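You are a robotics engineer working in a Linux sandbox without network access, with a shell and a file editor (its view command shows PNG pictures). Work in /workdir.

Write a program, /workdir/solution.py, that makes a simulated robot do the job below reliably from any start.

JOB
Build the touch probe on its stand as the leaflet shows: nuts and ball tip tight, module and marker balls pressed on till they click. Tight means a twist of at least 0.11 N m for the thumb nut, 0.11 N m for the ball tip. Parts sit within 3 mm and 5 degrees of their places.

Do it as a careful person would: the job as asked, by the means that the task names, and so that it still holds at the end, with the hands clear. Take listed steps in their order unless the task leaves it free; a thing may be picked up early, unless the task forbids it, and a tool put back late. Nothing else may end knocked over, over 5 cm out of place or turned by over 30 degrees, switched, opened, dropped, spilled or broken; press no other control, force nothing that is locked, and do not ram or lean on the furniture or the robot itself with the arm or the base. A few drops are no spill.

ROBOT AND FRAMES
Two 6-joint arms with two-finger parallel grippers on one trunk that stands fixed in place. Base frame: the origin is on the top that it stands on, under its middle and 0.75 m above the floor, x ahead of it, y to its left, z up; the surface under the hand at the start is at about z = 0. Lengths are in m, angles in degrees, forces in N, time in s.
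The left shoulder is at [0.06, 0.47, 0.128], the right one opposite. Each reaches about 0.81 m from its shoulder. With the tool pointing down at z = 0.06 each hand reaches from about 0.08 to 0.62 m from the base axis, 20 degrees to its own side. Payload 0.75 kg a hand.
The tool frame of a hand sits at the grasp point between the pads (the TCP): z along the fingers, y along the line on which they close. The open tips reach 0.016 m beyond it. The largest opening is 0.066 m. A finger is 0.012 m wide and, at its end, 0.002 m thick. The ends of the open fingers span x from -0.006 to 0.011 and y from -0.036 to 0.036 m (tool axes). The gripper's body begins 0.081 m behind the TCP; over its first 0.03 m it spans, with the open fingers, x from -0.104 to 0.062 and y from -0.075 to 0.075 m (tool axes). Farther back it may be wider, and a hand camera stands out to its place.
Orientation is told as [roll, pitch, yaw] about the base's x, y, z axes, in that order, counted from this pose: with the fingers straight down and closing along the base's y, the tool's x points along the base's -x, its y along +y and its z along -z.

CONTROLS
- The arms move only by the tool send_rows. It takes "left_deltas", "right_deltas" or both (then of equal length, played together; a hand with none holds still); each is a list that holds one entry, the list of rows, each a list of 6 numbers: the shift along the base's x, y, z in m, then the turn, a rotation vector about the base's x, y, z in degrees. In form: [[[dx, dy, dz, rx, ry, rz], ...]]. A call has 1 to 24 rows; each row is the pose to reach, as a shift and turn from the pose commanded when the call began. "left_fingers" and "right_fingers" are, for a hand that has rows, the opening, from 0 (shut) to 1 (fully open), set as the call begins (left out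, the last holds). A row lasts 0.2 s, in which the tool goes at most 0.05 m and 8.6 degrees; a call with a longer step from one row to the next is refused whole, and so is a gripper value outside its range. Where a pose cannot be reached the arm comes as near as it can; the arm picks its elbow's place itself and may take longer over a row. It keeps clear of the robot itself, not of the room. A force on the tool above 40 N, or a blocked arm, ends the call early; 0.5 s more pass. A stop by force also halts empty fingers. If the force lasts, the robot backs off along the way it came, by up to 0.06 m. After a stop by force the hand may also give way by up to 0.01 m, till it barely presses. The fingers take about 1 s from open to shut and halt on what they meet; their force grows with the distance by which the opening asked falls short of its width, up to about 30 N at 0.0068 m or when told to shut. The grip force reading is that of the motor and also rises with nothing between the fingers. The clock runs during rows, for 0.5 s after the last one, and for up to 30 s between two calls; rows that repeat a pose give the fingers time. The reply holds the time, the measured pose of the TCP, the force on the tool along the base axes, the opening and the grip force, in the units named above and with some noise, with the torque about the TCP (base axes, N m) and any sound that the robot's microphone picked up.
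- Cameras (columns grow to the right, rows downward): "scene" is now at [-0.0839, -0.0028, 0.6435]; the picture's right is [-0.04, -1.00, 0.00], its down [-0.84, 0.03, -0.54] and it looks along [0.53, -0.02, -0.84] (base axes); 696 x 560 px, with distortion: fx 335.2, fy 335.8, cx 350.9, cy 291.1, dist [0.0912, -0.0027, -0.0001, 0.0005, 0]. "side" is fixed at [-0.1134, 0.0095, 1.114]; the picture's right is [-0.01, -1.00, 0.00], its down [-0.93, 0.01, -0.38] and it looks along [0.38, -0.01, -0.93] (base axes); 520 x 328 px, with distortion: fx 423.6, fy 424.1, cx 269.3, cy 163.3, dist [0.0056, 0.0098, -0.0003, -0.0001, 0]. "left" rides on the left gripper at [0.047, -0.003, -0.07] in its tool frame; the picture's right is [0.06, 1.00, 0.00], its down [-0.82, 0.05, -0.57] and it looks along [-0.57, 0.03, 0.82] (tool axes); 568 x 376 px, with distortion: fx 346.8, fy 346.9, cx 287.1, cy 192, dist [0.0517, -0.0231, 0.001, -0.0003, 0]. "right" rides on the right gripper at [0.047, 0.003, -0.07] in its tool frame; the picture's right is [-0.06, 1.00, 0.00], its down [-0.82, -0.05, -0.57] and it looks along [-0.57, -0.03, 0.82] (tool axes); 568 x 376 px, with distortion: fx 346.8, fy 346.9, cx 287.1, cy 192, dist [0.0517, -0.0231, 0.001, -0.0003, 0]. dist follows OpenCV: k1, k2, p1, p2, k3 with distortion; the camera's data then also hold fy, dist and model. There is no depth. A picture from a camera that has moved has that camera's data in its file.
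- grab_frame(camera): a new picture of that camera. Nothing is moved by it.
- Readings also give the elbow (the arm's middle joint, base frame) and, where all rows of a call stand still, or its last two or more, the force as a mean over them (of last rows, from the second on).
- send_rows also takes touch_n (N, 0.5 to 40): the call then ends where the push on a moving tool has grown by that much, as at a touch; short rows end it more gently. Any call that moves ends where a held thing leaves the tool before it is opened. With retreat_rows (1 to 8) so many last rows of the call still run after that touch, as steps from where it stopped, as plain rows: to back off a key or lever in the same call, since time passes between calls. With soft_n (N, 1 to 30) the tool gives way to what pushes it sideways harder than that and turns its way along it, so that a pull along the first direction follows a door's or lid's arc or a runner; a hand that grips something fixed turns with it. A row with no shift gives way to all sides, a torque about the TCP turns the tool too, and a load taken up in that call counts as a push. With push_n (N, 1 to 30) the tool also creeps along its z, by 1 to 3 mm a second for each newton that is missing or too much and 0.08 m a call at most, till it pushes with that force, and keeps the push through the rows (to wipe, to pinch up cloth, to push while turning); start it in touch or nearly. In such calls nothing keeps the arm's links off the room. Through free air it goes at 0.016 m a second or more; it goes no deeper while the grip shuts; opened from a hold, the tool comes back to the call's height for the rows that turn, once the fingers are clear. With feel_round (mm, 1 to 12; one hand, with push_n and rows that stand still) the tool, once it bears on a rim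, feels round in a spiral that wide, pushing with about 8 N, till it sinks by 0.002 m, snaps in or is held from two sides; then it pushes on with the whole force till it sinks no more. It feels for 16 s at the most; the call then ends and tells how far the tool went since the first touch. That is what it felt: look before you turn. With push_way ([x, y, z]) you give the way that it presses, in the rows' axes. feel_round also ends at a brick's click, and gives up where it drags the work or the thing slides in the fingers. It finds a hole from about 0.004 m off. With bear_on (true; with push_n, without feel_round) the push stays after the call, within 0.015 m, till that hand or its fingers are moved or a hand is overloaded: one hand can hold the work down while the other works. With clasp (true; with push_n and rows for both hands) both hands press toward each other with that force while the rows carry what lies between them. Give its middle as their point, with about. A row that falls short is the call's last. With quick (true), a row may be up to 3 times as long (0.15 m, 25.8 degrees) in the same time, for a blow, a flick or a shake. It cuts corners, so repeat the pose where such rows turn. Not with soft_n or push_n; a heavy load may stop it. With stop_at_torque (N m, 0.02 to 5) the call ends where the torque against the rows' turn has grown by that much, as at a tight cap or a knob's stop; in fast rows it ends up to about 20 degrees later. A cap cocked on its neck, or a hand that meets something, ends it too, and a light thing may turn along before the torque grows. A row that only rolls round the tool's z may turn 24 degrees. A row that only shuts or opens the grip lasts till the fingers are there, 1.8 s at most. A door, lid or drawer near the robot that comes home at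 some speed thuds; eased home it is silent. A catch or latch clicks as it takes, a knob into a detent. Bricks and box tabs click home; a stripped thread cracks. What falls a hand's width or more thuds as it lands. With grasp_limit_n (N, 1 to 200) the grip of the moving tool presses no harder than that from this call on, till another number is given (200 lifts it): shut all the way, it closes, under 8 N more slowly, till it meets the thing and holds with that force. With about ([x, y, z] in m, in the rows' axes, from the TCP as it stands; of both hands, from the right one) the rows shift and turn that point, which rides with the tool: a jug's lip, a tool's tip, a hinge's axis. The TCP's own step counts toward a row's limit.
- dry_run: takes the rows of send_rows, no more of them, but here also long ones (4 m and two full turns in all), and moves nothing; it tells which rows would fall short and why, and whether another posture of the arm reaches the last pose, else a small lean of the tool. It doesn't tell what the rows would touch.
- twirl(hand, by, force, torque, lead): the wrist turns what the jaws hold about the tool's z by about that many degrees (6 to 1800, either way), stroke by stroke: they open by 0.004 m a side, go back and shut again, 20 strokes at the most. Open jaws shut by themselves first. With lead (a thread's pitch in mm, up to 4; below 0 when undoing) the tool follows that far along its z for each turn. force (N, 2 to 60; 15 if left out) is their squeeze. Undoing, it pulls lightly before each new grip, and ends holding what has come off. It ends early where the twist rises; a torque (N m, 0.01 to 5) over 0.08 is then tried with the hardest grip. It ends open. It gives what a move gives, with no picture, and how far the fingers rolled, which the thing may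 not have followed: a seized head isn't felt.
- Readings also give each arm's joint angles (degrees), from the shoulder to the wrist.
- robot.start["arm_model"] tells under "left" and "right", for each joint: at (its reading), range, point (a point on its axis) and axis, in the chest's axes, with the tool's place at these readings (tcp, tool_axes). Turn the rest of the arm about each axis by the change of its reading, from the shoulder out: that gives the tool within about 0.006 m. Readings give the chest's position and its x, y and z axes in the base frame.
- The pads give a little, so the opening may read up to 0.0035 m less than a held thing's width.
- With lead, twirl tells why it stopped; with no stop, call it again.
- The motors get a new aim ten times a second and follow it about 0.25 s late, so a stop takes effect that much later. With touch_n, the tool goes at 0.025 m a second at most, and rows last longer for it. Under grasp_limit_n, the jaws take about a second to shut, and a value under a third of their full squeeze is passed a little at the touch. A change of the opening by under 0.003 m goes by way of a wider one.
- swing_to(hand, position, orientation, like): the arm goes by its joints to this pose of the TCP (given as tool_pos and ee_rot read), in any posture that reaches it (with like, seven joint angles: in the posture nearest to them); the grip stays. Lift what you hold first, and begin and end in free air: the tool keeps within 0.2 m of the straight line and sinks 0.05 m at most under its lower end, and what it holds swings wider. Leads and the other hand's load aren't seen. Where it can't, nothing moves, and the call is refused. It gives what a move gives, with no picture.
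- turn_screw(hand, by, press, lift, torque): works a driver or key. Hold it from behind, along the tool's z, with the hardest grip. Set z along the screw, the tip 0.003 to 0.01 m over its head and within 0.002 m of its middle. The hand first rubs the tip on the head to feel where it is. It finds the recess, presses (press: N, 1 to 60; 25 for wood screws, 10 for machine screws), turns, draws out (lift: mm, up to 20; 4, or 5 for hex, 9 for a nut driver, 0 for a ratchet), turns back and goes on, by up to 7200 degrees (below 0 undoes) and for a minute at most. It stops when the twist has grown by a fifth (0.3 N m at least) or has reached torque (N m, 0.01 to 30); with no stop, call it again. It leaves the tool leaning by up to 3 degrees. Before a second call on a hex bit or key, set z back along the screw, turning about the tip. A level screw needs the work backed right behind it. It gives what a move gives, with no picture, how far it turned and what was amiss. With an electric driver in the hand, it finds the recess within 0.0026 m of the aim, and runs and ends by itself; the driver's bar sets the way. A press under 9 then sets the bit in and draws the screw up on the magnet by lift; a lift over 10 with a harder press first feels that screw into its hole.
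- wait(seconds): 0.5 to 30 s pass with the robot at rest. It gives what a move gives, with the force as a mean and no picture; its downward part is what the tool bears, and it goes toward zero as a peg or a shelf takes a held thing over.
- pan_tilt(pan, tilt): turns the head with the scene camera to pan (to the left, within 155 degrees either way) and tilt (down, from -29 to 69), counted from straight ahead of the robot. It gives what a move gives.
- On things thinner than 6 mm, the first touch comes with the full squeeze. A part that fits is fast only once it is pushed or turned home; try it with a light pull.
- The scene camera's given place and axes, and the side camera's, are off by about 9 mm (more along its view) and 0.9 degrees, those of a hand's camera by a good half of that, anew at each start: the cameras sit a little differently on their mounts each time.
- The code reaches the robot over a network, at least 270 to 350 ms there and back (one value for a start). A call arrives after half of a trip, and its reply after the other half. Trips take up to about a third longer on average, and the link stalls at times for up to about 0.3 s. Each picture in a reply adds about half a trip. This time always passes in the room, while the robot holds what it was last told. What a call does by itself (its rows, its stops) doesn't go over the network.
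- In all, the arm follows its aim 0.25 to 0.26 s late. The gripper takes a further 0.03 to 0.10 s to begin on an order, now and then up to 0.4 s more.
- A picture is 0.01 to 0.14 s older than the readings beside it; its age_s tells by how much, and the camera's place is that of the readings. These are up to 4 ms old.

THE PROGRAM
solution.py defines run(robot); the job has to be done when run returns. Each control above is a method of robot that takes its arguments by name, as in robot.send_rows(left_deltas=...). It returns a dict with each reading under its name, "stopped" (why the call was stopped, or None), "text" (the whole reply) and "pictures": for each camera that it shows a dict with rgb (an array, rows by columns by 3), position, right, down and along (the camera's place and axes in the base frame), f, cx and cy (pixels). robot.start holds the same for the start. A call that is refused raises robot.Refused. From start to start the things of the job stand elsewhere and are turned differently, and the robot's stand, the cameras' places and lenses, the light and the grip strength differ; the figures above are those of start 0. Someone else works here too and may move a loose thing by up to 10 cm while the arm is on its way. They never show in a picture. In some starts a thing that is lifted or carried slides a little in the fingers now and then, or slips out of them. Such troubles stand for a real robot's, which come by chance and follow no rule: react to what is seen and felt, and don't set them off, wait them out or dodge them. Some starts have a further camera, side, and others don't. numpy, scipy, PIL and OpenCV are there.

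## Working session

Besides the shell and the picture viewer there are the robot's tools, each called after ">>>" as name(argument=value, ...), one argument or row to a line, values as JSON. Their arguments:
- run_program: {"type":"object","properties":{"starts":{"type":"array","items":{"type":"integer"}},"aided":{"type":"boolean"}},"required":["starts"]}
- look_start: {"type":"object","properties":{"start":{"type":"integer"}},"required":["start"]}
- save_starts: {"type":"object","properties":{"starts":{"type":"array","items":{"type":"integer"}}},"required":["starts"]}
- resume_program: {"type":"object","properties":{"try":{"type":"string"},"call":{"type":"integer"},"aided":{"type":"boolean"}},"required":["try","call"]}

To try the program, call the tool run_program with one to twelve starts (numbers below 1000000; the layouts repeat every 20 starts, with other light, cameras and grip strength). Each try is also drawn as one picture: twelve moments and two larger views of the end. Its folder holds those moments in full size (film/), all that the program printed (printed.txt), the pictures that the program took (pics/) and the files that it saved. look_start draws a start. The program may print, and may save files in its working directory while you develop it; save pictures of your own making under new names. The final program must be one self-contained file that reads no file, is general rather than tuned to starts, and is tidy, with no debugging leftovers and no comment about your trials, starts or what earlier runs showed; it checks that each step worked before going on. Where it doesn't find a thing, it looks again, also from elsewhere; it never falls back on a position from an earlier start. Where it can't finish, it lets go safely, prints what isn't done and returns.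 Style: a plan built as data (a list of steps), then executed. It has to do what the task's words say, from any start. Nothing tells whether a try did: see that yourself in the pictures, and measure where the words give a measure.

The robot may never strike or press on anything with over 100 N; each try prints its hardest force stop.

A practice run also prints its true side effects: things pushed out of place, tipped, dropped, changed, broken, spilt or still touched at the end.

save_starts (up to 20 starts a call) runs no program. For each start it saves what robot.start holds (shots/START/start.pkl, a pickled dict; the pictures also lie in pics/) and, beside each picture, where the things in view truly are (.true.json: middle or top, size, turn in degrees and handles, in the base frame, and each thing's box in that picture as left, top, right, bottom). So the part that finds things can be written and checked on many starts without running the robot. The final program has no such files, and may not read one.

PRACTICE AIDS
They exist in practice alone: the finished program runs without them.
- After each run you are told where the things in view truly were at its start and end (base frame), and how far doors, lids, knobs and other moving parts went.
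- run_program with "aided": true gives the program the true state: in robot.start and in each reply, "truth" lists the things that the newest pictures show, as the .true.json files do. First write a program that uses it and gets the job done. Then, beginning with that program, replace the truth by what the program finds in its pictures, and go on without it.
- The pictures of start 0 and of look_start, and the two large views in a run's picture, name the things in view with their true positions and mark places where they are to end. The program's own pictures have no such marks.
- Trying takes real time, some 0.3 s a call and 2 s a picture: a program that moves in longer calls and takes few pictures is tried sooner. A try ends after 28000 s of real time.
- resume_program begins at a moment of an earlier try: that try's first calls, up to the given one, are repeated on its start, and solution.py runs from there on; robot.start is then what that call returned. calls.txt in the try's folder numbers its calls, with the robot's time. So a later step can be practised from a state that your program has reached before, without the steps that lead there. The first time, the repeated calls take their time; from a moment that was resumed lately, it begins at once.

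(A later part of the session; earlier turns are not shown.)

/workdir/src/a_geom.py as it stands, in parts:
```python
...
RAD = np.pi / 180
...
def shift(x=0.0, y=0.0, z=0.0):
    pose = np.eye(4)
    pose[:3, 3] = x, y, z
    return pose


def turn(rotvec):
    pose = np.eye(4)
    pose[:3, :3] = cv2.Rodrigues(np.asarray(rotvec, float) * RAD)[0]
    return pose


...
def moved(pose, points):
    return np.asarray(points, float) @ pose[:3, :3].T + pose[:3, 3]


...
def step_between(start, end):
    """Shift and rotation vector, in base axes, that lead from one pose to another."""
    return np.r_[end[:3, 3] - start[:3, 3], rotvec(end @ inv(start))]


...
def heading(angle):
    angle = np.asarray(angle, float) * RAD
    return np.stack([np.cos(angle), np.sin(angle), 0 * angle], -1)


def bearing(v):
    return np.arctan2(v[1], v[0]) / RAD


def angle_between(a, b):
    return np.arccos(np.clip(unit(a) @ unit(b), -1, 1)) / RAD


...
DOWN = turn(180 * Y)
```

View /workdir/tmp/a.png

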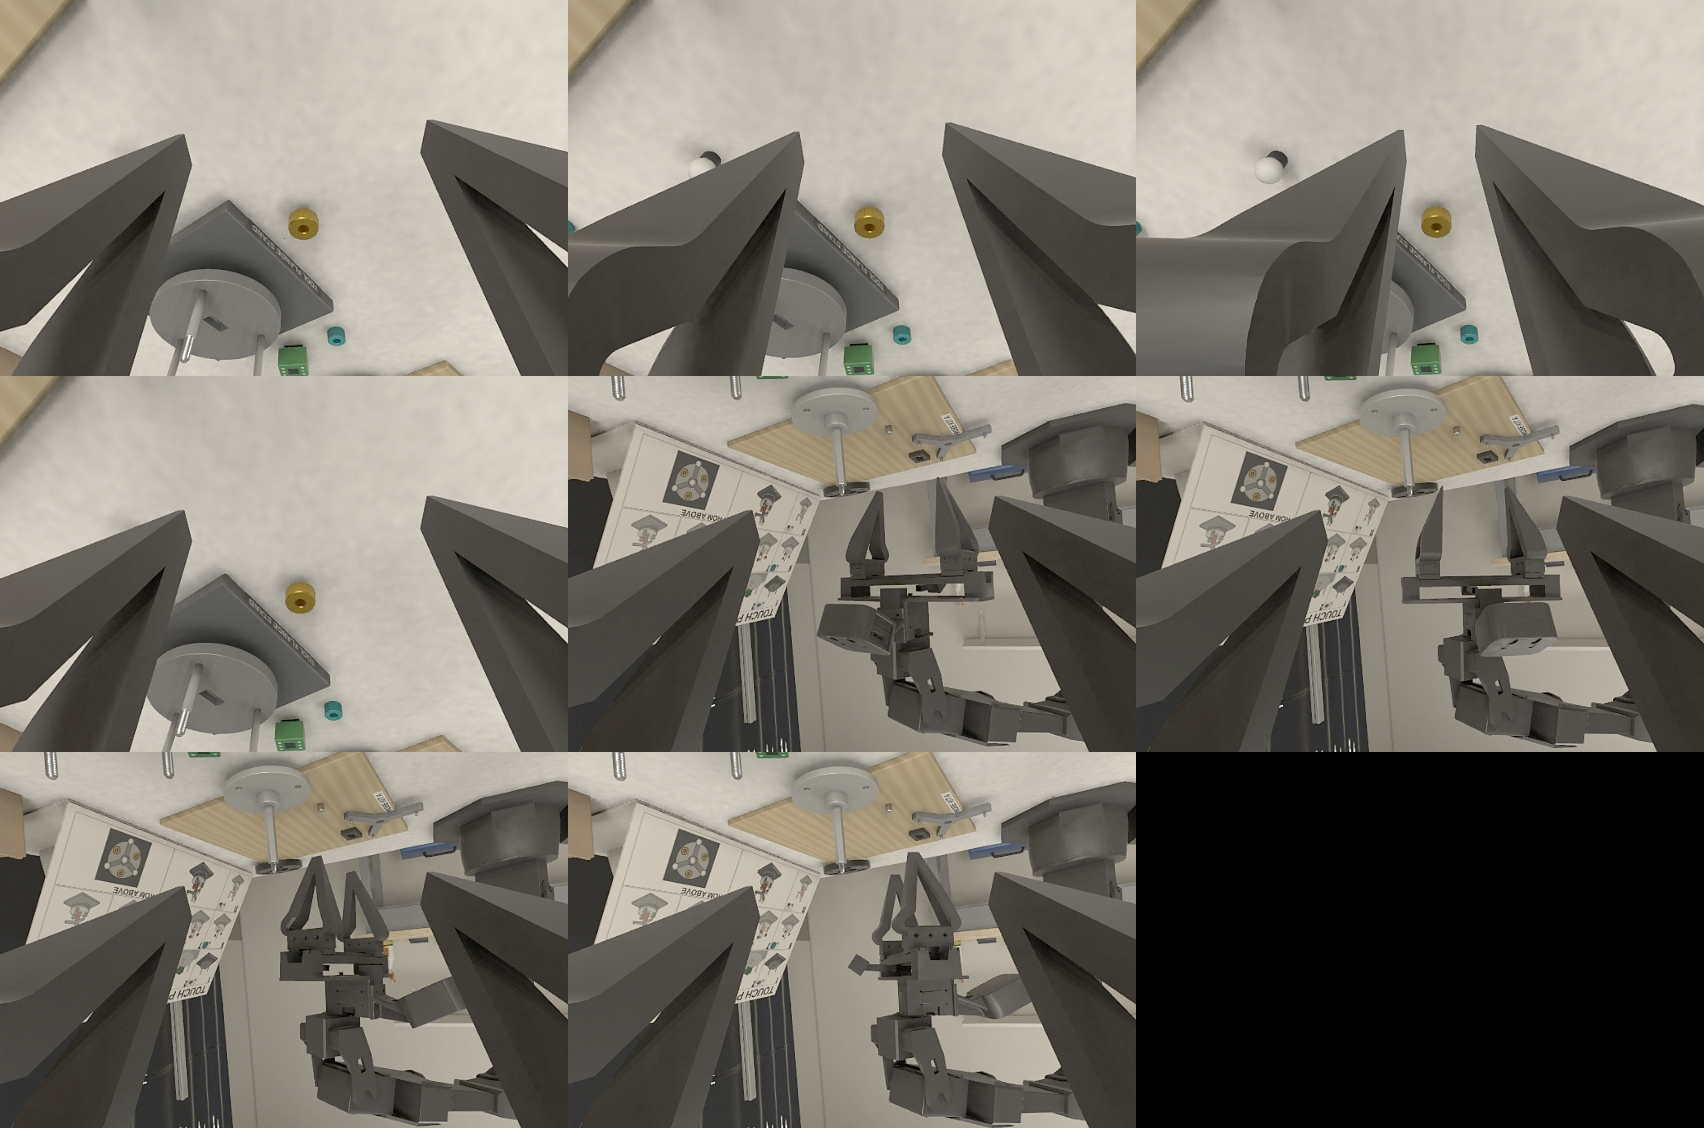

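```bash
cd /workdir && cat > src/e_arm.py <<'E'
from a_geom import *

# ---------------------------------------------------------------- arms
# Joint angles are counted from the arm stretched level along the base's x axis: waist, shoulder,
# elbow, forearm roll, wrist pitch and wrist roll.

JOINT_LOW = np.array([-165, -175, 14, -165, 14, -165])
JOINT_HIGH = np.array([165, -12, 158, 165, 121, 165])
STICTION = np.array([0.15, 0.85, 0.3, 0.17, 0.17, 0.12])  # how far a moving joint trails its command
WIDEST = 66.0
FINGER_TIP = 17.0


def spun(axis, angle):
    """A faster form of turn, about the x, y or z axis given by its index."""
    pose, i, j = np.eye(4), (axis + 1) % 3, (axis + 2) % 3
    pose[i, i] = pose[j, j] = np.cos(angle * RAD)
    pose[j, i] = np.sin(angle * RAD)
    pose[i, j] = -pose[j, i]
    return pose


class Linkage:
    """The kinematics of one arm."""

    def __init__(self, start, side):
        model = start["arm_model"][side]
        points = 1000 * (np.array(model["point"] + [model["tcp"]]) + start["chest position"])[[1, 3, 5, 7]]
        self.shoulder = points[0]
        self.upper, self.fore, self.hand = np.linalg.norm(np.diff(points, axis=0), axis=1)

    def frames(self, q):
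        elbow = shift(*self.shoulder) @ spun(2, q[0]) @ spun(1, q[1]) @ shift(self.upper)
        wrist = elbow @ spun(1, q[2]) @ shift(self.fore)
        tool = wrist @ spun(0, q[3]) @ spun(1, q[4]) @ spun(0, q[5]) @ shift(self.hand) @ spun(1, 90)
        return elbow, wrist, tool

    def tool(self, q):
        return self.frames(q)[2]

    def solve(self, pose):
        """The joint angles for a tool pose, with the elbow up; they may lie outside the joints' range."""
        reach = pose[:3, 3] - self.hand * pose[:3, 2] - self.shoulder
        bend = np.arccos(np.clip((reach @ reach - self.upper ** 2 - self.fore ** 2)
                                 / (2 * self.upper * self.fore), -1, 1))
        rise = (np.arctan2(reach[2], np.hypot(*reach[:2]))
                + np.arctan2(self.fore * np.sin(bend), self.upper + self.fore * np.cos(bend)))
        rest = spun(1, (rise - bend) / RAD) @ spun(2, -bearing(reach)) @ pose @ spun(1, -90)
        return np.array([bearing(reach) * RAD, -rise, bend, np.arctan2(rest[1, 0], -rest[2, 0]),
                         np.arccos(np.clip(rest[0, 0], -1, 1)), np.arctan2(rest[0, 1], rest[0, 2])]) / RAD


def spare_range(q):
    """How far the joint nearest to the end of its range is from it."""
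    return np.minimum(q - JOINT_LOW, JOINT_HIGH - q).min()
E
cat > tmp/run_settle.py <<'E'

import pickle,time
def tool_pose(r,h):
    T=shift(*(np.array(r[h+'_tool_pos'])*1000)); T[:3,:3]=Rotation.from_euler('xyz',r[h+'_ee_rot'],degrees=True).as_matrix(); return T@DOWN
class A:
    def __init__(s,robot,h):
        s.r=robot; s.h=h; s.k=Linkage(robot.start,h); s.last=robot.start; s.q=s.k.solve(tool_pose(s.last,h)); s.aim=s.q.copy(); s.log=[]
    def to(s,goal,poke=0,hold=0,tag='',eps=0.05):
        d=goal-s.q; mv=np.abs(d)>eps
        aim=np.where(mv,goal+STICTION*np.sign(d),s.aim)
        T0=s.k.tool(s.aim); st=step_between(T0,s.k.tool(aim))
        n=int(np.ceil(max(np.linalg.norm(st[:3])/35,np.linalg.norm(st[3:])/7,np.abs(d).max()/8,0.1)))
        P=[s.k.tool(s.aim+(aim-s.aim)*(i+1)/n) for i in range(n)]
        if poke: P=P[:-1]+[P[-1]@spun(2,poke),P[-1]]
        P+=[P[-1]]*hold
        s.last=s.r.send_rows(**{s.h+'_deltas':[[list(step_between(T0,p)*[.001,.001,.001,1,1,1]) for p in P]]})
        q=s.k.solve(tool_pose(s.last,s.h)); m=q-s.q
        s.log.append(dict(tag=tag,d=d,dc=aim-s.aim,m=m,q=q,lag=s.aim-s.q,stopped=s.last['stopped']))
        s.aim=q+np.where(np.abs(m)>0.2,np.sign(m)*STICTION,np.clip(aim-q,-STICTION,STICTION)); s.q=q
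def run(robot):
    rng=np.random.default_rng(2); t0=time.time()
    L,R=A(robot,'left'),A(robot,'right')
    L.to(L.k.solve(shift(300,380,230)@DOWN))
    a=R; res=[]; pt=np.array([0,0,22.])
    for i in range(36):
        mode=i%3
        T=shift(300+rng.uniform(-40,40),-50+rng.uniform(-40,40),135+rng.uniform(0,20))@spun(2,60+rng.uniform(-60,60))@DOWN
        a.to(a.k.solve(shift(0,0,40)@T),tag='up')
        E=[]
        for it in range(6):
            F=a.k.tool(a.q); e=moved(T,pt)-moved(F,pt)
            goal=a.k.solve(T)
            fine=mode>0 and it>0 and np.hypot(*e[:2])<3 and abs(e[2])<2.5
            if fine:
                w=a.k.frames(a.q)[1][:3,3]; r=moved(F,pt)-w
                G=shift(*w)@turn(np.cross(r,e)/(r@r)/RAD)@shift(*-w)@F
                goal=a.k.solve(G)
            a.to(goal,poke=1.5 if (mode==2 and fine) else 0,hold=1,tag=(mode,it,fine))
            F=a.k.tool(a.q); e=moved(T,pt)-moved(F,pt)
            E.append((np.hypot(*e[:2]),e[2],angle_between(F[:3,2],T[:3,2])))
        res.append(E)
    res=np.array(res); np.set_printoptions(precision=2,suppress=True,linewidth=200)
    for m in range(3): print(m,np.sqrt((res[m::3]**2).mean(0)).T.ravel())
    print(time.time()-t0)
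    pickle.dump(dict(log=a.log,res=res),open('data.pkl','wb'))
E
(cat src/a_geom.py; tail -n +2 src/e_arm.py; cat tmp/run_settle.py) > solution.py
python - <<'E'
import sys,pickle; sys.path.insert(0,'/workdir')
from solution import *
st=pickle.load(open('shots/0/start.pkl','rb'))
for h in ('left','right'):
    k=Linkage(st,h); T=tool_pose(st,h); q=k.solve(T); print(k.upper,k.fore,k.hand,q,st[h+'_joint angles'],step_between(T,k.tool(q)))
E
```

```text
305.8227754762552 300.0503624393745 199.72375922758914 [-5.37043464e+01 -5.32688133e+01  4.45468580e+01  1.61331882e-02
  9.95820332e+01 -5.33987259e+01] [53.7, 25.5, 0.0, 55.8, 0.0, 99.6, 53.4] [ 5.68434189e-14  1.42108547e-14  0.00000000e+00  4.97084891e-16
  3.37910411e-15 -8.15664937e-15]
305.85141817555797 299.99029984317826 199.72325853540443 [ 5.11960574e+01 -6.65855031e+01  6.45347769e+01 -5.21005089e-02
  9.29093753e+01  5.09907485e+01] [51.2, 12.2, 0.0, 75.7, 0.0, 93.0, 50.9] [ 0.00000000e+00  5.68434189e-14 -8.52651283e-14  3.42889549e-15
 -2.18657533e-15  3.23680859e-15]
```

>>> run_program(
  starts=[0,2],
  aided=true,
)

```text
start 0: the program ran to its end; ended at 354 s after 253 calls; force stops 0; side effects: none; picture: runs/007_start0/film.png
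truly, at the start (base frame, m): sensor ring middle [0.361, 0.393, 0.014], turned 42.0 degrees; load cell middle [0.157, -0.05, 0.007], turned 175.0 degrees; load cell middle [0.304, -0.153, 0.007], turned -30.0 degrees; load cell middle [0.232, -0.383, 0.015], turned -109.0 degrees; tool plate middle [0.385, 0.216, 0.054], turned 26.0 degrees; spring bush middle [0.153, -0.199, 0.005], turned -177.0 degrees; spring bush middle [0.23, -0.341, 0.013], turned 76.0 degrees; spring bush middle [0.432, -0.162, 0.005], turned -141.0 degrees; probe stem middle [0.411, -0.445, 0.036], turned 119.0 degrees; marker star middle [0.191, 0.218, 0.015], turned 157.0 degrees; amplifier module middle [0.245, 0.436, 0.02], turned -174.0 degrees; thumb nut middle [0.441, -0.107, 0.008], turned 146.0 degrees; thumb nut middle [0.436, -0.225, 0.016], turned 170.0 degrees; thumb nut middle [0.262, -0.125, 0.008], turned 28.0 degrees; ball tip middle [0.261, -0.456, 0.032], turned 66.0 degrees; marker ball middle [0.199, -0.25, 0.02], turned 104.0 degrees
truly, at the end (base frame, m): sensor ring middle [0.361, 0.393, 0.014], turned 42.0 degrees; load cell middle [0.157, -0.05, 0.007], turned 175.0 degrees; load cell middle [0.304, -0.153, 0.007], turned -30.0 degrees; load cell middle [0.232, -0.383, 0.015], turned -109.0 degrees; tool plate middle [0.385, 0.216, 0.054], turned 26.0 degrees; spring bush middle [0.153, -0.199, 0.005], turned -177.0 degrees; spring bush middle [0.23, -0.341, 0.013], turned 76.0 degrees; spring bush middle [0.432, -0.162, 0.005], turned -141.0 degrees; probe stem middle [0.411, -0.445, 0.036], turned 119.0 degrees; marker star middle [0.191, 0.218, 0.015], turned 157.0 degrees; amplifier module middle [0.245, 0.436, 0.02], turned -174.0 degrees; thumb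 nut middle [0.441, -0.107, 0.008], turned 146.0 degrees; thumb nut middle [0.436, -0.225, 0.016], turned 170.0 degrees; thumb nut middle [0.262, -0.125, 0.008], turned 28.0 degrees; ball tip middle [0.261, -0.456, 0.032], turned 66.0 degrees; marker ball middle [0.199, -0.25, 0.02], turned 104.0 degrees
0 [2.22 1.15 2.21 1.73 1.55 1.51 2.44 1.69 2.06 1.71 2.08 2.13 0.37 0.33 0.42 0.34 0.37 0.4 ]
1 [1.8  1.31 1.46 0.78 0.65 1.   2.47 2.51 1.78 1.63 1.8  1.9  0.29 0.36 0.38 0.49 0.57 0.51]
2 [1.89 1.61 1.16 1.02 1.22 1.31 2.6  1.72 1.83 2.12 1.69 1.84 0.39 0.4  0.57 0.65 0.55 0.77]
170.52243614196777

start 2: the program ran to its end; ended at 352 s after 253 calls; force stops 0; side effects: none; picture: runs/007_start2/film.png
truly, at the start (base frame, m): sensor ring middle [0.368, 0.239, 0.014], turned 7.0 degrees; load cell middle [0.397, -0.49, 0.015], turned 102.0 degrees; load cell middle [0.535, -0.008, 0.007], turned -61.0 degrees; load cell middle [0.488, -0.323, 0.015], turned -8.0 degrees; tool plate middle [0.466, 0.091, 0.046], turned 78.0 degrees; spring bush middle [0.43, -0.234, 0.008], turned -3.0 degrees; spring bush middle [0.468, -0.029, 0.005], turned -154.0 degrees; spring bush middle [0.523, -0.256, 0.005], turned -17.0 degrees; probe stem middle [0.228, -0.289, 0.028], turned 175.0 degrees; marker star middle [0.199, 0.257, 0.011], turned -43.0 degrees; amplifier module middle [0.324, 0.333, 0.02], turned -63.0 degrees; thumb nut middle [0.256, -0.334, 0.016], turned -26.0 degrees; thumb nut middle [0.318, -0.21, 0.008], turned -162.0 degrees; thumb nut middle [0.346, -0.306, 0.016], turned -60.0 degrees; ball tip middle [0.386, -0.399, 0.032], turned 12.0 degrees; marker ball middle [0.294, -0.41, 0.02], turned -179.0 degrees
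truly, at the end (base frame, m): sensor ring middle [0.368, 0.239, 0.014], turned 7.0 degrees; load cell middle [0.397, -0.49, 0.015], turned 102.0 degrees; load cell middle [0.535, -0.008, 0.007], turned -61.0 degrees; load cell middle [0.488, -0.323, 0.015], turned -8.0 degrees; tool plate middle [0.466, 0.091, 0.046], turned 78.0 degrees; spring bush middle [0.43, -0.234, 0.008], turned -3.0 degrees; spring bush middle [0.468, -0.029, 0.005], turned -154.0 degrees; spring bush middle [0.523, -0.256, 0.005], turned -17.0 degrees; probe stem middle [0.228, -0.289, 0.028], turned 175.0 degrees; marker star middle [0.199, 0.257, 0.011], turned -43.0 degrees; amplifier module middle [0.324, 0.333, 0.02], turned -63.0 degrees; thumb nut middle [0.256, -0.334, 0.016], turned -26.0 degrees; thumb nut middle [0.318, -0.21, 0.008], turned -162.0 degrees; thumb nut middle [0.346, -0.306, 0.016], turned -60.0 degrees; ball tip middle [0.386, -0.399, 0.032], turned 12.0 degrees; marker ball middle [0.294, -0.41, 0.02], turned -179.0 degrees
0 [1.45 1.17 1.07 1.38 1.65 1.22 2.31 1.79 1.96 1.57 1.47 2.07 0.35 0.35 0.34 0.34 0.34 0.38]
1 [1.8  1.03 0.83 1.18 1.24 1.01 2.34 1.67 4.64 2.25 1.98 1.61 0.28 0.29 0.62 0.4  0.43 0.47]
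2 [2.31 1.22 1.15 1.21 0.94 1.14 2.62 1.85 1.48 1.9  2.03 2.16 0.36 0.5  0.65 0.52 0.7  0.7 ]
167.9341061115265
```

```bash
cd /workdir && cat > tmp/t.py <<'E'
import pickle,numpy as np
np.set_printoptions(precision=2,suppress=True,linewidth=220,floatmode='fixed',sign=' ')
d=pickle.load(open('runs/007_start0/data.pkl','rb'))
for l in d['log'][:63]:
    if l['tag']!='up' and l['tag'][1]>0: print(l['tag'][0],l['tag'][1],'want',l['d'],'cmd',l['dc'],'got',l['m'])
E
python tmp/t.py
```

```text
0 1 want [ 0.23 -0.17  0.07  0.22  0.15 -0.03] cmd [ 0.53 -1.87  0.07  0.56  0.49  0.00] got [ 0.36 -0.24  0.15  0.36  0.12  0.02]
0 2 want [-0.14  0.07 -0.08 -0.14  0.03 -0.05] cmd [-0.44  1.77 -0.60 -0.48  0.00  0.00] got [-0.20  0.12 -0.05 -0.50 -0.10  0.06]
0 3 want [ 0.06 -0.05 -0.04  0.36  0.12 -0.11] cmd [ 0.30  0.00  0.00  0.70  0.12 -0.11] got [-0.01  0.01  0.07  0.50 -0.05  0.03]
0 4 want [ 0.07 -0.05 -0.11 -0.14  0.17 -0.14] cmd [ 0.07 -1.70 -0.11 -0.48  0.17 -0.14] got [-0.01 -0.31 -0.13 -0.15  0.32 -0.49]
0 5 want [ 0.08  0.26  0.03  0.01 -0.14  0.35] cmd [ 0.08  1.96  0.00  0.00 -0.48  0.59] got [ 0.02  0.31  0.08 -0.01 -0.53  0.52]
1 1 want [ 0.00  0.00  0.00 -0.25 -0.04  0.01] cmd [ 0.00  0.00  0.00 -0.53  0.00  0.00] got [ 0.01 -0.04  0.12 -0.24 -0.26  0.02]
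1 2 want [ 0.00  0.00 -0.00 -0.02  0.10  0.00] cmd [ 0.00  0.00  0.00  0.00  0.44  0.00] got [ 0.08 -0.02 -0.07  0.01  0.58  0.08]
1 3 want [ 0.00 -0.00  0.00 -0.21 -0.41  0.01] cmd [ 0.00  0.00  0.00 -0.21 -0.75  0.00] got [ 0.02 -0.04 -0.00 -0.07 -0.37  0.02]
1 4 want [ 0.00  0.00  0.00 -0.18 -0.04  0.01] cmd [ 0.00  0.00  0.00 -0.18  0.00  0.00] got [-0.02 -0.06  0.07 -0.24 -0.18 -0.01]
1 5 want [ 0.00 -0.00  0.00  0.11  0.08 -0.01] cmd [ 0.00  0.00  0.00  0.45  0.24  0.00] got [ 0.05 -0.01 -0.02  0.00  0.03 -0.05]
2 1 want [ 0.45  0.58 -0.69 -0.21  0.32  0.16] cmd [ 0.75  2.28 -1.29 -0.21  0.66  0.23] got [ 0.75  0.92 -0.76 -0.36  0.62  0.17]
2 2 want [ 0.00  0.00  0.00 -0.51 -0.22  0.04] cmd [ 0.00  0.00  0.00 -0.51 -0.56  0.00] got [-0.02  0.04 -0.05 -0.71 -0.42  0.14]
2 3 want [-0.28 -0.38  0.12  0.85  0.11 -0.16] cmd [-0.58 -2.03  0.67  1.19  0.45 -0.24] got [-0.39 -0.55  0.37  0.92 -0.03 -0.47]
2 4 want [ 0.00 -0.00  0.00  0.18 -0.13 -0.02] cmd [ 0.00  0.00  0.00  0.18 -0.47  0.00] got [-0.09 -0.01 -0.01  0.28 -0.11  0.39]
2 5 want [ 0.00 -0.00  0.00  0.09  0.00 -0.01] cmd [ 0.00  0.00  0.00  0.09  0.00  0.00] got [-0.03 -0.06  0.04  0.07 -0.05 -0.04]
0 1 want [ 0.01  0.55 -0.65  0.12  0.44  0.42] cmd [ 0.00  2.25 -1.25  0.46  0.78  0.42] got [ 0.26  0.75 -0.68  0.04  0.56  0.66]
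0 2 want [-0.25 -0.19  0.02  0.07 -0.12 -0.24] cmd [-0.55 -1.89  0.00  0.07 -0.46 -0.48] got [-0.75  0.00 -0.27  0.27  0.03 -0.07]
0 3 want [ 0.50 -0.19  0.29 -0.19 -0.15 -0.17] cmd [ 0.80 -0.19  0.89 -0.53 -0.15 -0.17] got [ 0.79 -0.48  0.14 -0.24 -0.34 -0.29]
0 4 want [-0.29  0.28  0.15  0.04  0.20  0.12] cmd [-0.59  1.98  0.15  0.00  0.54  0.36] got [-0.37  0.17  0.95 -0.06 -0.10  0.04]
0 5 want [ 0.08  0.12 -0.80  0.10  0.29  0.09] cmd [ 0.38  0.12 -1.40  0.38  0.29  0.09] got [ 0.12  0.49 -1.28  0.05  0.60  0.21]
1 1 want [-0.31  0.14  0.19 -0.19 -0.08 -0.68] cmd [-0.31  1.84  0.19 -0.53 -0.08 -0.92] got [-0.28  0.19  0.07 -0.24 -0.09 -0.78]
1 2 want [ 0.00  0.00  0.00 -0.01  0.14  0.00] cmd [ 0.00  0.00  0.00  0.00  0.46  0.00] got [-0.11 -0.02  0.82 -0.04 -0.16 -0.11]
1 3 want [ 0.08 -0.04 -0.69  0.10  0.17  0.21] cmd [ 0.27  0.00 -1.29  0.40  0.17  0.34] got [ 0.05  0.21 -1.31  0.21  0.71 -0.05]
1 4 want [ 0.00 -0.00  0.00 -0.04  0.07 -0.00] cmd [ 0.00  0.00  0.00  0.00  0.07  0.00] got [ 0.10 -0.02 -0.03  0.00  0.06  0.10]
1 5 want [ 0.00 -0.00  0.00 -0.27  0.05 -0.00] cmd [ 0.00  0.00  0.00 -0.61  0.05  0.00] got [ 0.02 -0.05  0.20 -0.11 -0.31  0.02]
2 1 want [ 0.00  0.00 -0.00  0.13 -0.01 -0.01] cmd [ 0.00  0.00  0.00  0.47  0.00  0.00] got [ 0.14 -0.15  0.18  0.35 -0.41  0.12]
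2 2 want [ 0.00  0.00 -0.00 -0.53  0.19  0.04] cmd [ 0.00  0.00  0.00 -0.87  0.53  0.00] got [ 0.07 -0.16  0.46 -0.79  0.03  0.23]
2 3 want [-0.00  0.00  0.00  0.12 -0.36 -0.01] cmd [ 0.00  0.00  0.00  0.46 -0.70  0.00] got [-0.06  0.05 -0.11  0.35 -0.31 -0.08]
2 4 want [-0.00  0.00 -0.00 -0.10  0.08  0.01] cmd [ 0.00  0.00  0.00 -0.44  0.42  0.00] got [ 0.02 -0.14  0.15 -0.16  0.25 -0.17]
2 5 want [ 0.00  0.00  0.00  0.01 -0.34 -0.00] cmd [ 0.00  0.00  0.00  0.00 -0.68  0.00] got [ 0.08  0.02 -0.08 -0.31 -0.59  0.11]
0 1 want [ 0.16 -0.34  0.71  0.03 -0.46 -0.09] cmd [ 0.46 -2.04  0.71  0.00 -0.46 -0.33] got [ 0.53 -0.56  0.70 -0.34 -0.68 -0.06]
0 2 want [-0.37  0.22  0.01  0.37  0.22 -0.03] cmd [-0.67  1.92  0.00  0.71  0.56  0.00] got [-0.70  0.46  0.02  0.70  0.83  0.08]
0 3 want [ 0.33 -0.25 -0.01 -0.33 -0.60 -0.12] cmd [ 0.63 -1.95  0.00 -0.67 -0.94 -0.12] got [ 0.41 -0.24 -0.41 -0.55 -0.51  0.02]
0 4 want [-0.08 -0.01  0.40  0.22 -0.10 -0.13] cmd [-0.38  0.00  1.00  0.56 -0.10 -0.13] got [-0.08 -0.17  0.84  0.34 -0.44 -0.20]
0 5 want [ 0.01  0.16 -0.44 -0.13  0.34  0.06] cmd [ 0.00  1.69 -1.04 -0.47  0.68  0.24] got [-0.05  0.32 -0.61 -0.04  0.70 -0.05]
1 1 want [-0.11 -0.66  0.36  0.07  0.37 -0.16] cmd [-0.41 -2.36  0.36  0.41  0.71 -0.40] got [-0.33 -1.00  0.60  0.07  0.33 -0.34]
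1 2 want [ 0.00 -0.00  0.00  0.45 -0.24 -0.09] cmd [ 0.00  0.00  0.00  0.45 -0.58 -0.09] got [ 0.01  0.01 -0.02  0.43  0.00 -0.18]
1 3 want [ 0.00  0.00  0.00 -0.00 -0.22  0.00] cmd [ 0.00  0.00  0.00  0.00 -0.22  0.00] got [-0.02 -0.06  0.06  0.07 -0.07  0.07]
1 4 want [ 0.00  0.00  0.00 -0.03 -0.22  0.01] cmd [ 0.00  0.00  0.00  0.00 -0.22  0.00] got [ 0.03  0.00 -0.04 -0.00 -0.24 -0.07]
1 5 want [-0.00  0.00 -0.00 -0.09  0.07  0.02] cmd [ 0.00  0.00  0.00 -0.36  0.41  0.00] got [ 0.03 -0.34  0.52 -0.14 -0.18  0.06]
2 1 want [-0.00  0.00 -0.00 -0.26  0.33 -0.00] cmd [ 0.00  0.00  0.00 -0.60  0.67  0.00] got [-0.04 -0.04  0.04 -0.09  0.54  0.36]
2 2 want [ 0.00 -0.00  0.00 -0.07 -0.25 -0.00] cmd [ 0.00  0.00  0.00 -0.07 -0.59  0.00] got [ 0.01 -0.18  0.18 -0.25 -0.66  0.11]
2 3 want [-0.12  0.39 -0.15  0.44  0.38 -0.91] cmd [-0.16  1.86 -0.53  0.78  0.72 -1.04] got [-0.11  0.35  0.03  0.46  0.34 -1.21]
2 4 want [ 0.00  0.00  0.00 -0.05 -0.13 -0.00] cmd [ 0.00  0.00  0.00  0.00 -0.47  0.00] got [-0.04  0.22 -0.21  0.02  0.09 -0.14]
2 5 want [-0.00  0.00 -0.00  0.03 -0.01  0.00] cmd [ 0.00  0.00  0.00  0.00  0.00  0.00] got [-0.00  0.04 -0.06  0.00  0.03  0.30]
```

```bash
cd /workdir && python - <<'E'
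s=open('tmp/run_settle.py').read()
s=s[:s.index('def run')]+'''
def run(robot):
    np.set_printoptions(precision=1,suppress=True,linewidth=250)
    L,a=A(robot,'left'),A(robot,'right')
    L.to(L.k.solve(shift(300,380,230)@DOWN))
    T=shift(300,-50,140)@spun(2,60)@DOWN
    a.to(a.k.solve(shift(0,0,40)@T)); a.to(a.k.solve(T))
    out={}
    def send(P,tag):
        T0=a.k.tool(a.aim)
        r=robot.send_rows(right_deltas=[[list(step_between(T0,p)*[.001,.001,.001,1,1,1]) for p in P]])
        a.aim=a.k.solve(P[-1]); out.setdefault(tag,[]).append(np.r_[np.array(r['right_joint angles'])[[0,1,3,4,5,6]],step_between(T,tool_pose(r,'right')),r['right_ft_force'],r['right_moment']])
    for i in range(8): send([a.k.tool(a.aim)],'hold')
    for j in (4,3,2,0):
        for s in [1]*20+[-1]*20: send([a.k.tool(a.aim+np.eye(6)[j]*s*(0.1 if j==2 else 0.06))],f'j{j}')
    for s in [1]*15+[-1]*15: send([shift(*(heading(60)*s*0.4))@a.k.tool(a.aim)],'radial')
    for s in [-1]*20: send([shift(0,0,s*1.5)@a.k.tool(a.aim)],'down')
    pickle.dump(out,open('data.pkl','wb'))
'''
open('tmp/run_settle2.py','w').write(s)
E
(cat src/a_geom.py; tail -n +2 src/e_arm.py; cat tmp/run_settle2.py) > solution.py
```

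```text
(no output)
```

>>> run_program(
  starts=[0],
  aided=true,
)

```text
start 0: the program ran to its end; ended at 232 s after 221 calls; force stops 0; side effects: none; picture: runs/008_start0/film.png
truly, at the start (base frame, m): sensor ring middle [0.361, 0.393, 0.014], turned 42.0 degrees; load cell middle [0.157, -0.05, 0.007], turned 175.0 degrees; load cell middle [0.304, -0.153, 0.007], turned -30.0 degrees; load cell middle [0.232, -0.383, 0.015], turned -109.0 degrees; tool plate middle [0.385, 0.216, 0.054], turned 26.0 degrees; spring bush middle [0.153, -0.199, 0.005], turned -177.0 degrees; spring bush middle [0.23, -0.341, 0.013], turned 76.0 degrees; spring bush middle [0.432, -0.162, 0.005], turned -141.0 degrees; probe stem middle [0.411, -0.445, 0.036], turned 119.0 degrees; marker star middle [0.191, 0.218, 0.015], turned 157.0 degrees; amplifier module middle [0.245, 0.436, 0.02], turned -174.0 degrees; thumb nut middle [0.441, -0.107, 0.008], turned 146.0 degrees; thumb nut middle [0.436, -0.225, 0.016], turned 170.0 degrees; thumb nut middle [0.262, -0.125, 0.008], turned 28.0 degrees; ball tip middle [0.261, -0.456, 0.032], turned 66.0 degrees; marker ball middle [0.199, -0.25, 0.02], turned 104.0 degrees
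truly, at the end (base frame, m): sensor ring middle [0.361, 0.393, 0.014], turned 42.0 degrees; load cell middle [0.157, -0.05, 0.007], turned 175.0 degrees; load cell middle [0.304, -0.153, 0.007], turned -30.0 degrees; load cell middle [0.232, -0.383, 0.015], turned -109.0 degrees; tool plate middle [0.385, 0.216, 0.054], turned 26.0 degrees; spring bush middle [0.153, -0.199, 0.005], turned -177.0 degrees; spring bush middle [0.23, -0.341, 0.013], turned 76.0 degrees; spring bush middle [0.432, -0.162, 0.005], turned -141.0 degrees; probe stem middle [0.411, -0.445, 0.036], turned 119.0 degrees; marker star middle [0.191, 0.218, 0.015], turned 157.0 degrees; amplifier module middle [0.245, 0.436, 0.02], turned -174.0 degrees; thumb nut middle [0.441, -0.107, 0.008], turned 146.0 degrees; thumb nut middle [0.436, -0.225, 0.016], turned 170.0 degrees; thumb nut middle [0.262, -0.125, 0.008], turned 28.0 degrees; ball tip middle [0.261, -0.456, 0.032], turned 66.0 degrees; marker ball middle [0.199, -0.25, 0.02], turned 104.0 degrees
```

```bash
cd /workdir && cat > tmp/t.py <<'E'
import pickle,numpy as np
d=pickle.load(open('runs/008_start0/data.pkl','rb'))
for k,v in d.items():
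    v=np.array(v); print(k)
    for j in range(9):
        r=np.round((v[:,j]-v[0,j])*10).astype(int)
        if j<6 and np.abs(r).max()>0 or (j>=6 and k in('radial','down','hold')): print('  ',j,' '.join(map(str,r)))
E
python tmp/t.py
```

```text
hold
   1 0 -1 -1 -1 -1 -2 -2 -2
   2 0 0 0 0 1 1 1 1
   4 0 0 -1 -1 -1 -1 -1 -1
   6 0 -1 -1 -1 -2 -3 -3 -4
   7 0 -1 -1 -1 -2 -3 -3 -3
   8 0 2 3 5 6 9 10 11
j4
   0 0 0 0 0 0 0 0 0 0 0 0 0 0 0 0 0 0 0 0 0 0 0 0 0 0 0 0 0 0 0 0 0 0 0 0 1 1 1 1 1
   1 0 -1 -1 -1 -1 -2 -2 -2 -2 -3 -3 -3 -3 -3 -3 -4 -4 -4 -4 -4 -4 -4 -5 -5 -5 -5 -5 -5 -5 -5 -5 -5 -5 -5 -5 -5 -5 -5 -5 -5
   2 0 0 0 0 0 1 1 2 2 2 1 0 0 0 0 0 0 0 0 0 0 0 0 0 0 0 0 0 -1 -1 -1 -1 -2 -2 -2 -6 -6 -6 -6 -6
   3 0 0 -1 -1 -1 -1 -1 -1 -1 -1 -1 -1 -1 -1 -1 -1 -1 -1 -1 -1 -1 -1 -1 -1 -1 -1 -1 -1 -1 -1 -1 -1 -1 -2 -2 -2 -2 -2 -2 -3
   4 0 0 0 0 0 0 0 0 0 0 9 9 9 9 10 10 10 10 9 9 9 10 10 10 10 9 10 10 10 10 10 10 10 9 9 10 9 9 9 7
   5 0 1 1 1 1 1 1 1 1 1 1 1 1 1 1 1 1 1 1 1 1 1 1 1 1 1 1 1 1 1 1 1 1 1 1 1 1 1 1 1
j3
   1 0 0 0 0 0 0 0 0 0 0 0 0 0 0 0 0 0 0 0 -1 -1 -1 -1 -1 -1 -1 -1 -1 -1 -1 -1 -1 -1 -1 -1 -1 -1 -1 -1 -1
   2 0 0 1 1 1 1 2 2 2 2 2 2 2 2 2 1 1 1 2 2 2 2 2 2 2 3 3 3 3 3 3 3 3 3 3 3 2 2 2 2
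   3 0 0 0 0 0 0 0 0 0 5 5 5 5 5 5 5 5 5 10 11 11 11 11 8 8 8 8 7 7 7 7 4 4 4 4 4 4 1 1 1
   4 0 -3 -3 -3 -3 -3 -3 -3 -3 -3 -3 -3 -3 -3 -3 -3 -3 -3 -3 -3 -3 -3 -3 -3 -3 -3 -3 -3 -3 -3 -3 -3 -3 -3 -3 -3 -3 -3 -3 -3
j2
   0 0 0 0 0 -1 -1 -1 -1 -1 -1 -1 -1 -1 -1 -1 -1 -1 -1 -1 -1 -1 -1 -1 -1 -1 -1 -1 -1 0 0 0 0 0 0 0 0 0 0 0 0
   1 0 0 0 0 0 0 0 0 0 0 0 0 0 0 0 -1 -1 -1 -1 -1 -1 -1 -1 -1 -1 -1 -1 -1 -1 -1 -1 -1 -1 -1 -1 -1 -1 -1 -1 -1
   2 0 0 4 5 7 7 8 8 8 9 9 10 12 15 15 19 20 20 21 23 23 23 23 23 22 22 17 17 16 15 13 12 10 9 8 5 5 4 4 4
   3 0 0 0 0 0 0 0 0 0 -1 -1 -1 -1 -1 -1 -1 -1 -1 -1 -1 -1 -1 -1 -1 -1 -1 -1 -1 -1 -1 -2 -2 -2 -2 -2 -2 -2 -2 -3 -3
   4 0 -1 -4 -4 -4 -4 -4 0 1 1 0 0 -1 -3 -2 -3 -3 -3 -3 -3 -3 -3 -3 -2 -2 -2 0 0 0 0 1 1 1 2 2 2 2 1 1 1
j0
   0 0 1 1 1 2 2 2 3 3 3 3 4 5 5 6 8 8 9 9 9 9 9 9 9 9 9 9 9 7 7 6 5 5 3 3 3 2 2 0 0
   1 0 0 0 0 0 0 0 0 0 0 0 0 0 0 0 0 0 0 0 0 0 0 0 0 0 1 1 1 1 1 1 1 1 1 1 1 1 1 1 1
   2 0 -1 -1 -1 -1 -4 -4 -4 -4 -5 -5 -5 -4 -4 -4 -4 -4 -4 -4 -4 -4 -4 -4 -4 -4 -4 -4 -4 -4 -4 -4 -5 -5 -5 -5 -5 -6 -6 -6 -6
   3 0 0 0 0 0 1 1 2 2 2 2 2 2 2 2 2 2 2 2 2 2 2 2 2 2 2 2 2 2 2 2 2 2 2 2 2 2 2 2 2
   4 0 0 0 0 0 0 0 0 0 0 0 0 0 0 0 0 0 0 0 0 0 0 0 0 0 0 0 0 0 2 2 2 2 2 2 2 2 -1 0 0
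   5 0 1 2 2 2 -1 -1 -1 -1 -1 -1 -1 0 1 -1 -1 -1 -1 -1 -1 -1 -1 -1 -1 -1 -1 -1 -1 -2 0 0 0 0 -1 -1 -1 -2 0 -1 -2
radial
   1 0 0 0 0 1 1 1 2 3 3 4 5 6 6 6 7 7 7 7 7 7 7 7 7 7 7 7 7 7 6
   2 0 0 0 -1 -4 -5 -5 -5 -6 -7 -7 -10 -13 -13 -13 -14 -14 -14 -14 -14 -13 -13 -13 -13 -11 -7 -5 -3 -3 -1
   4 0 0 1 1 3 3 3 3 3 3 3 5 6 6 6 6 6 6 6 6 6 6 6 6 6 4 2 2 2 1
   6 0 0 -1 0 3 3 4 5 6 7 8 13 16 17 17 18 18 18 18 18 18 16 15 15 14 10 8 5 5 2
   7 0 0 -2 -1 4 5 6 7 12 13 14 21 26 24 25 26 26 26 26 26 26 26 26 26 19 13 12 8 7 -1
   8 0 0 2 3 21 22 22 18 9 9 10 16 19 19 19 19 19 18 17 16 14 14 14 13 0 -21 -28 -37 -38 -45
down
   1 0 0 0 0 0 0 0 -1 -1 -1 -1 -1 -1 -1 -1 -1 -1 -1 -1 -1
   2 0 4 5 5 10 12 14 17 19 19 23 27 28 32 36 37 38 41 42 46
   4 0 -4 -6 -8 -12 -14 -15 -19 -21 -23 -27 -31 -32 -36 -40 -42 -43 -47 -49 -53
   6 0 -1 1 1 -2 -3 -5 -3 -5 -3 -6 -6 -5 -7 -6 -6 -6 -6 -4 -8
   7 0 2 6 9 4 2 -1 1 1 3 1 -3 -2 -1 -4 -3 -3 -4 -1 -5
   8 0 -23 -25 -28 -52 -60 -68 -84 -95 -96 -118 -136 -140 -158 -179 -187 -189 -203 -208 -235
```

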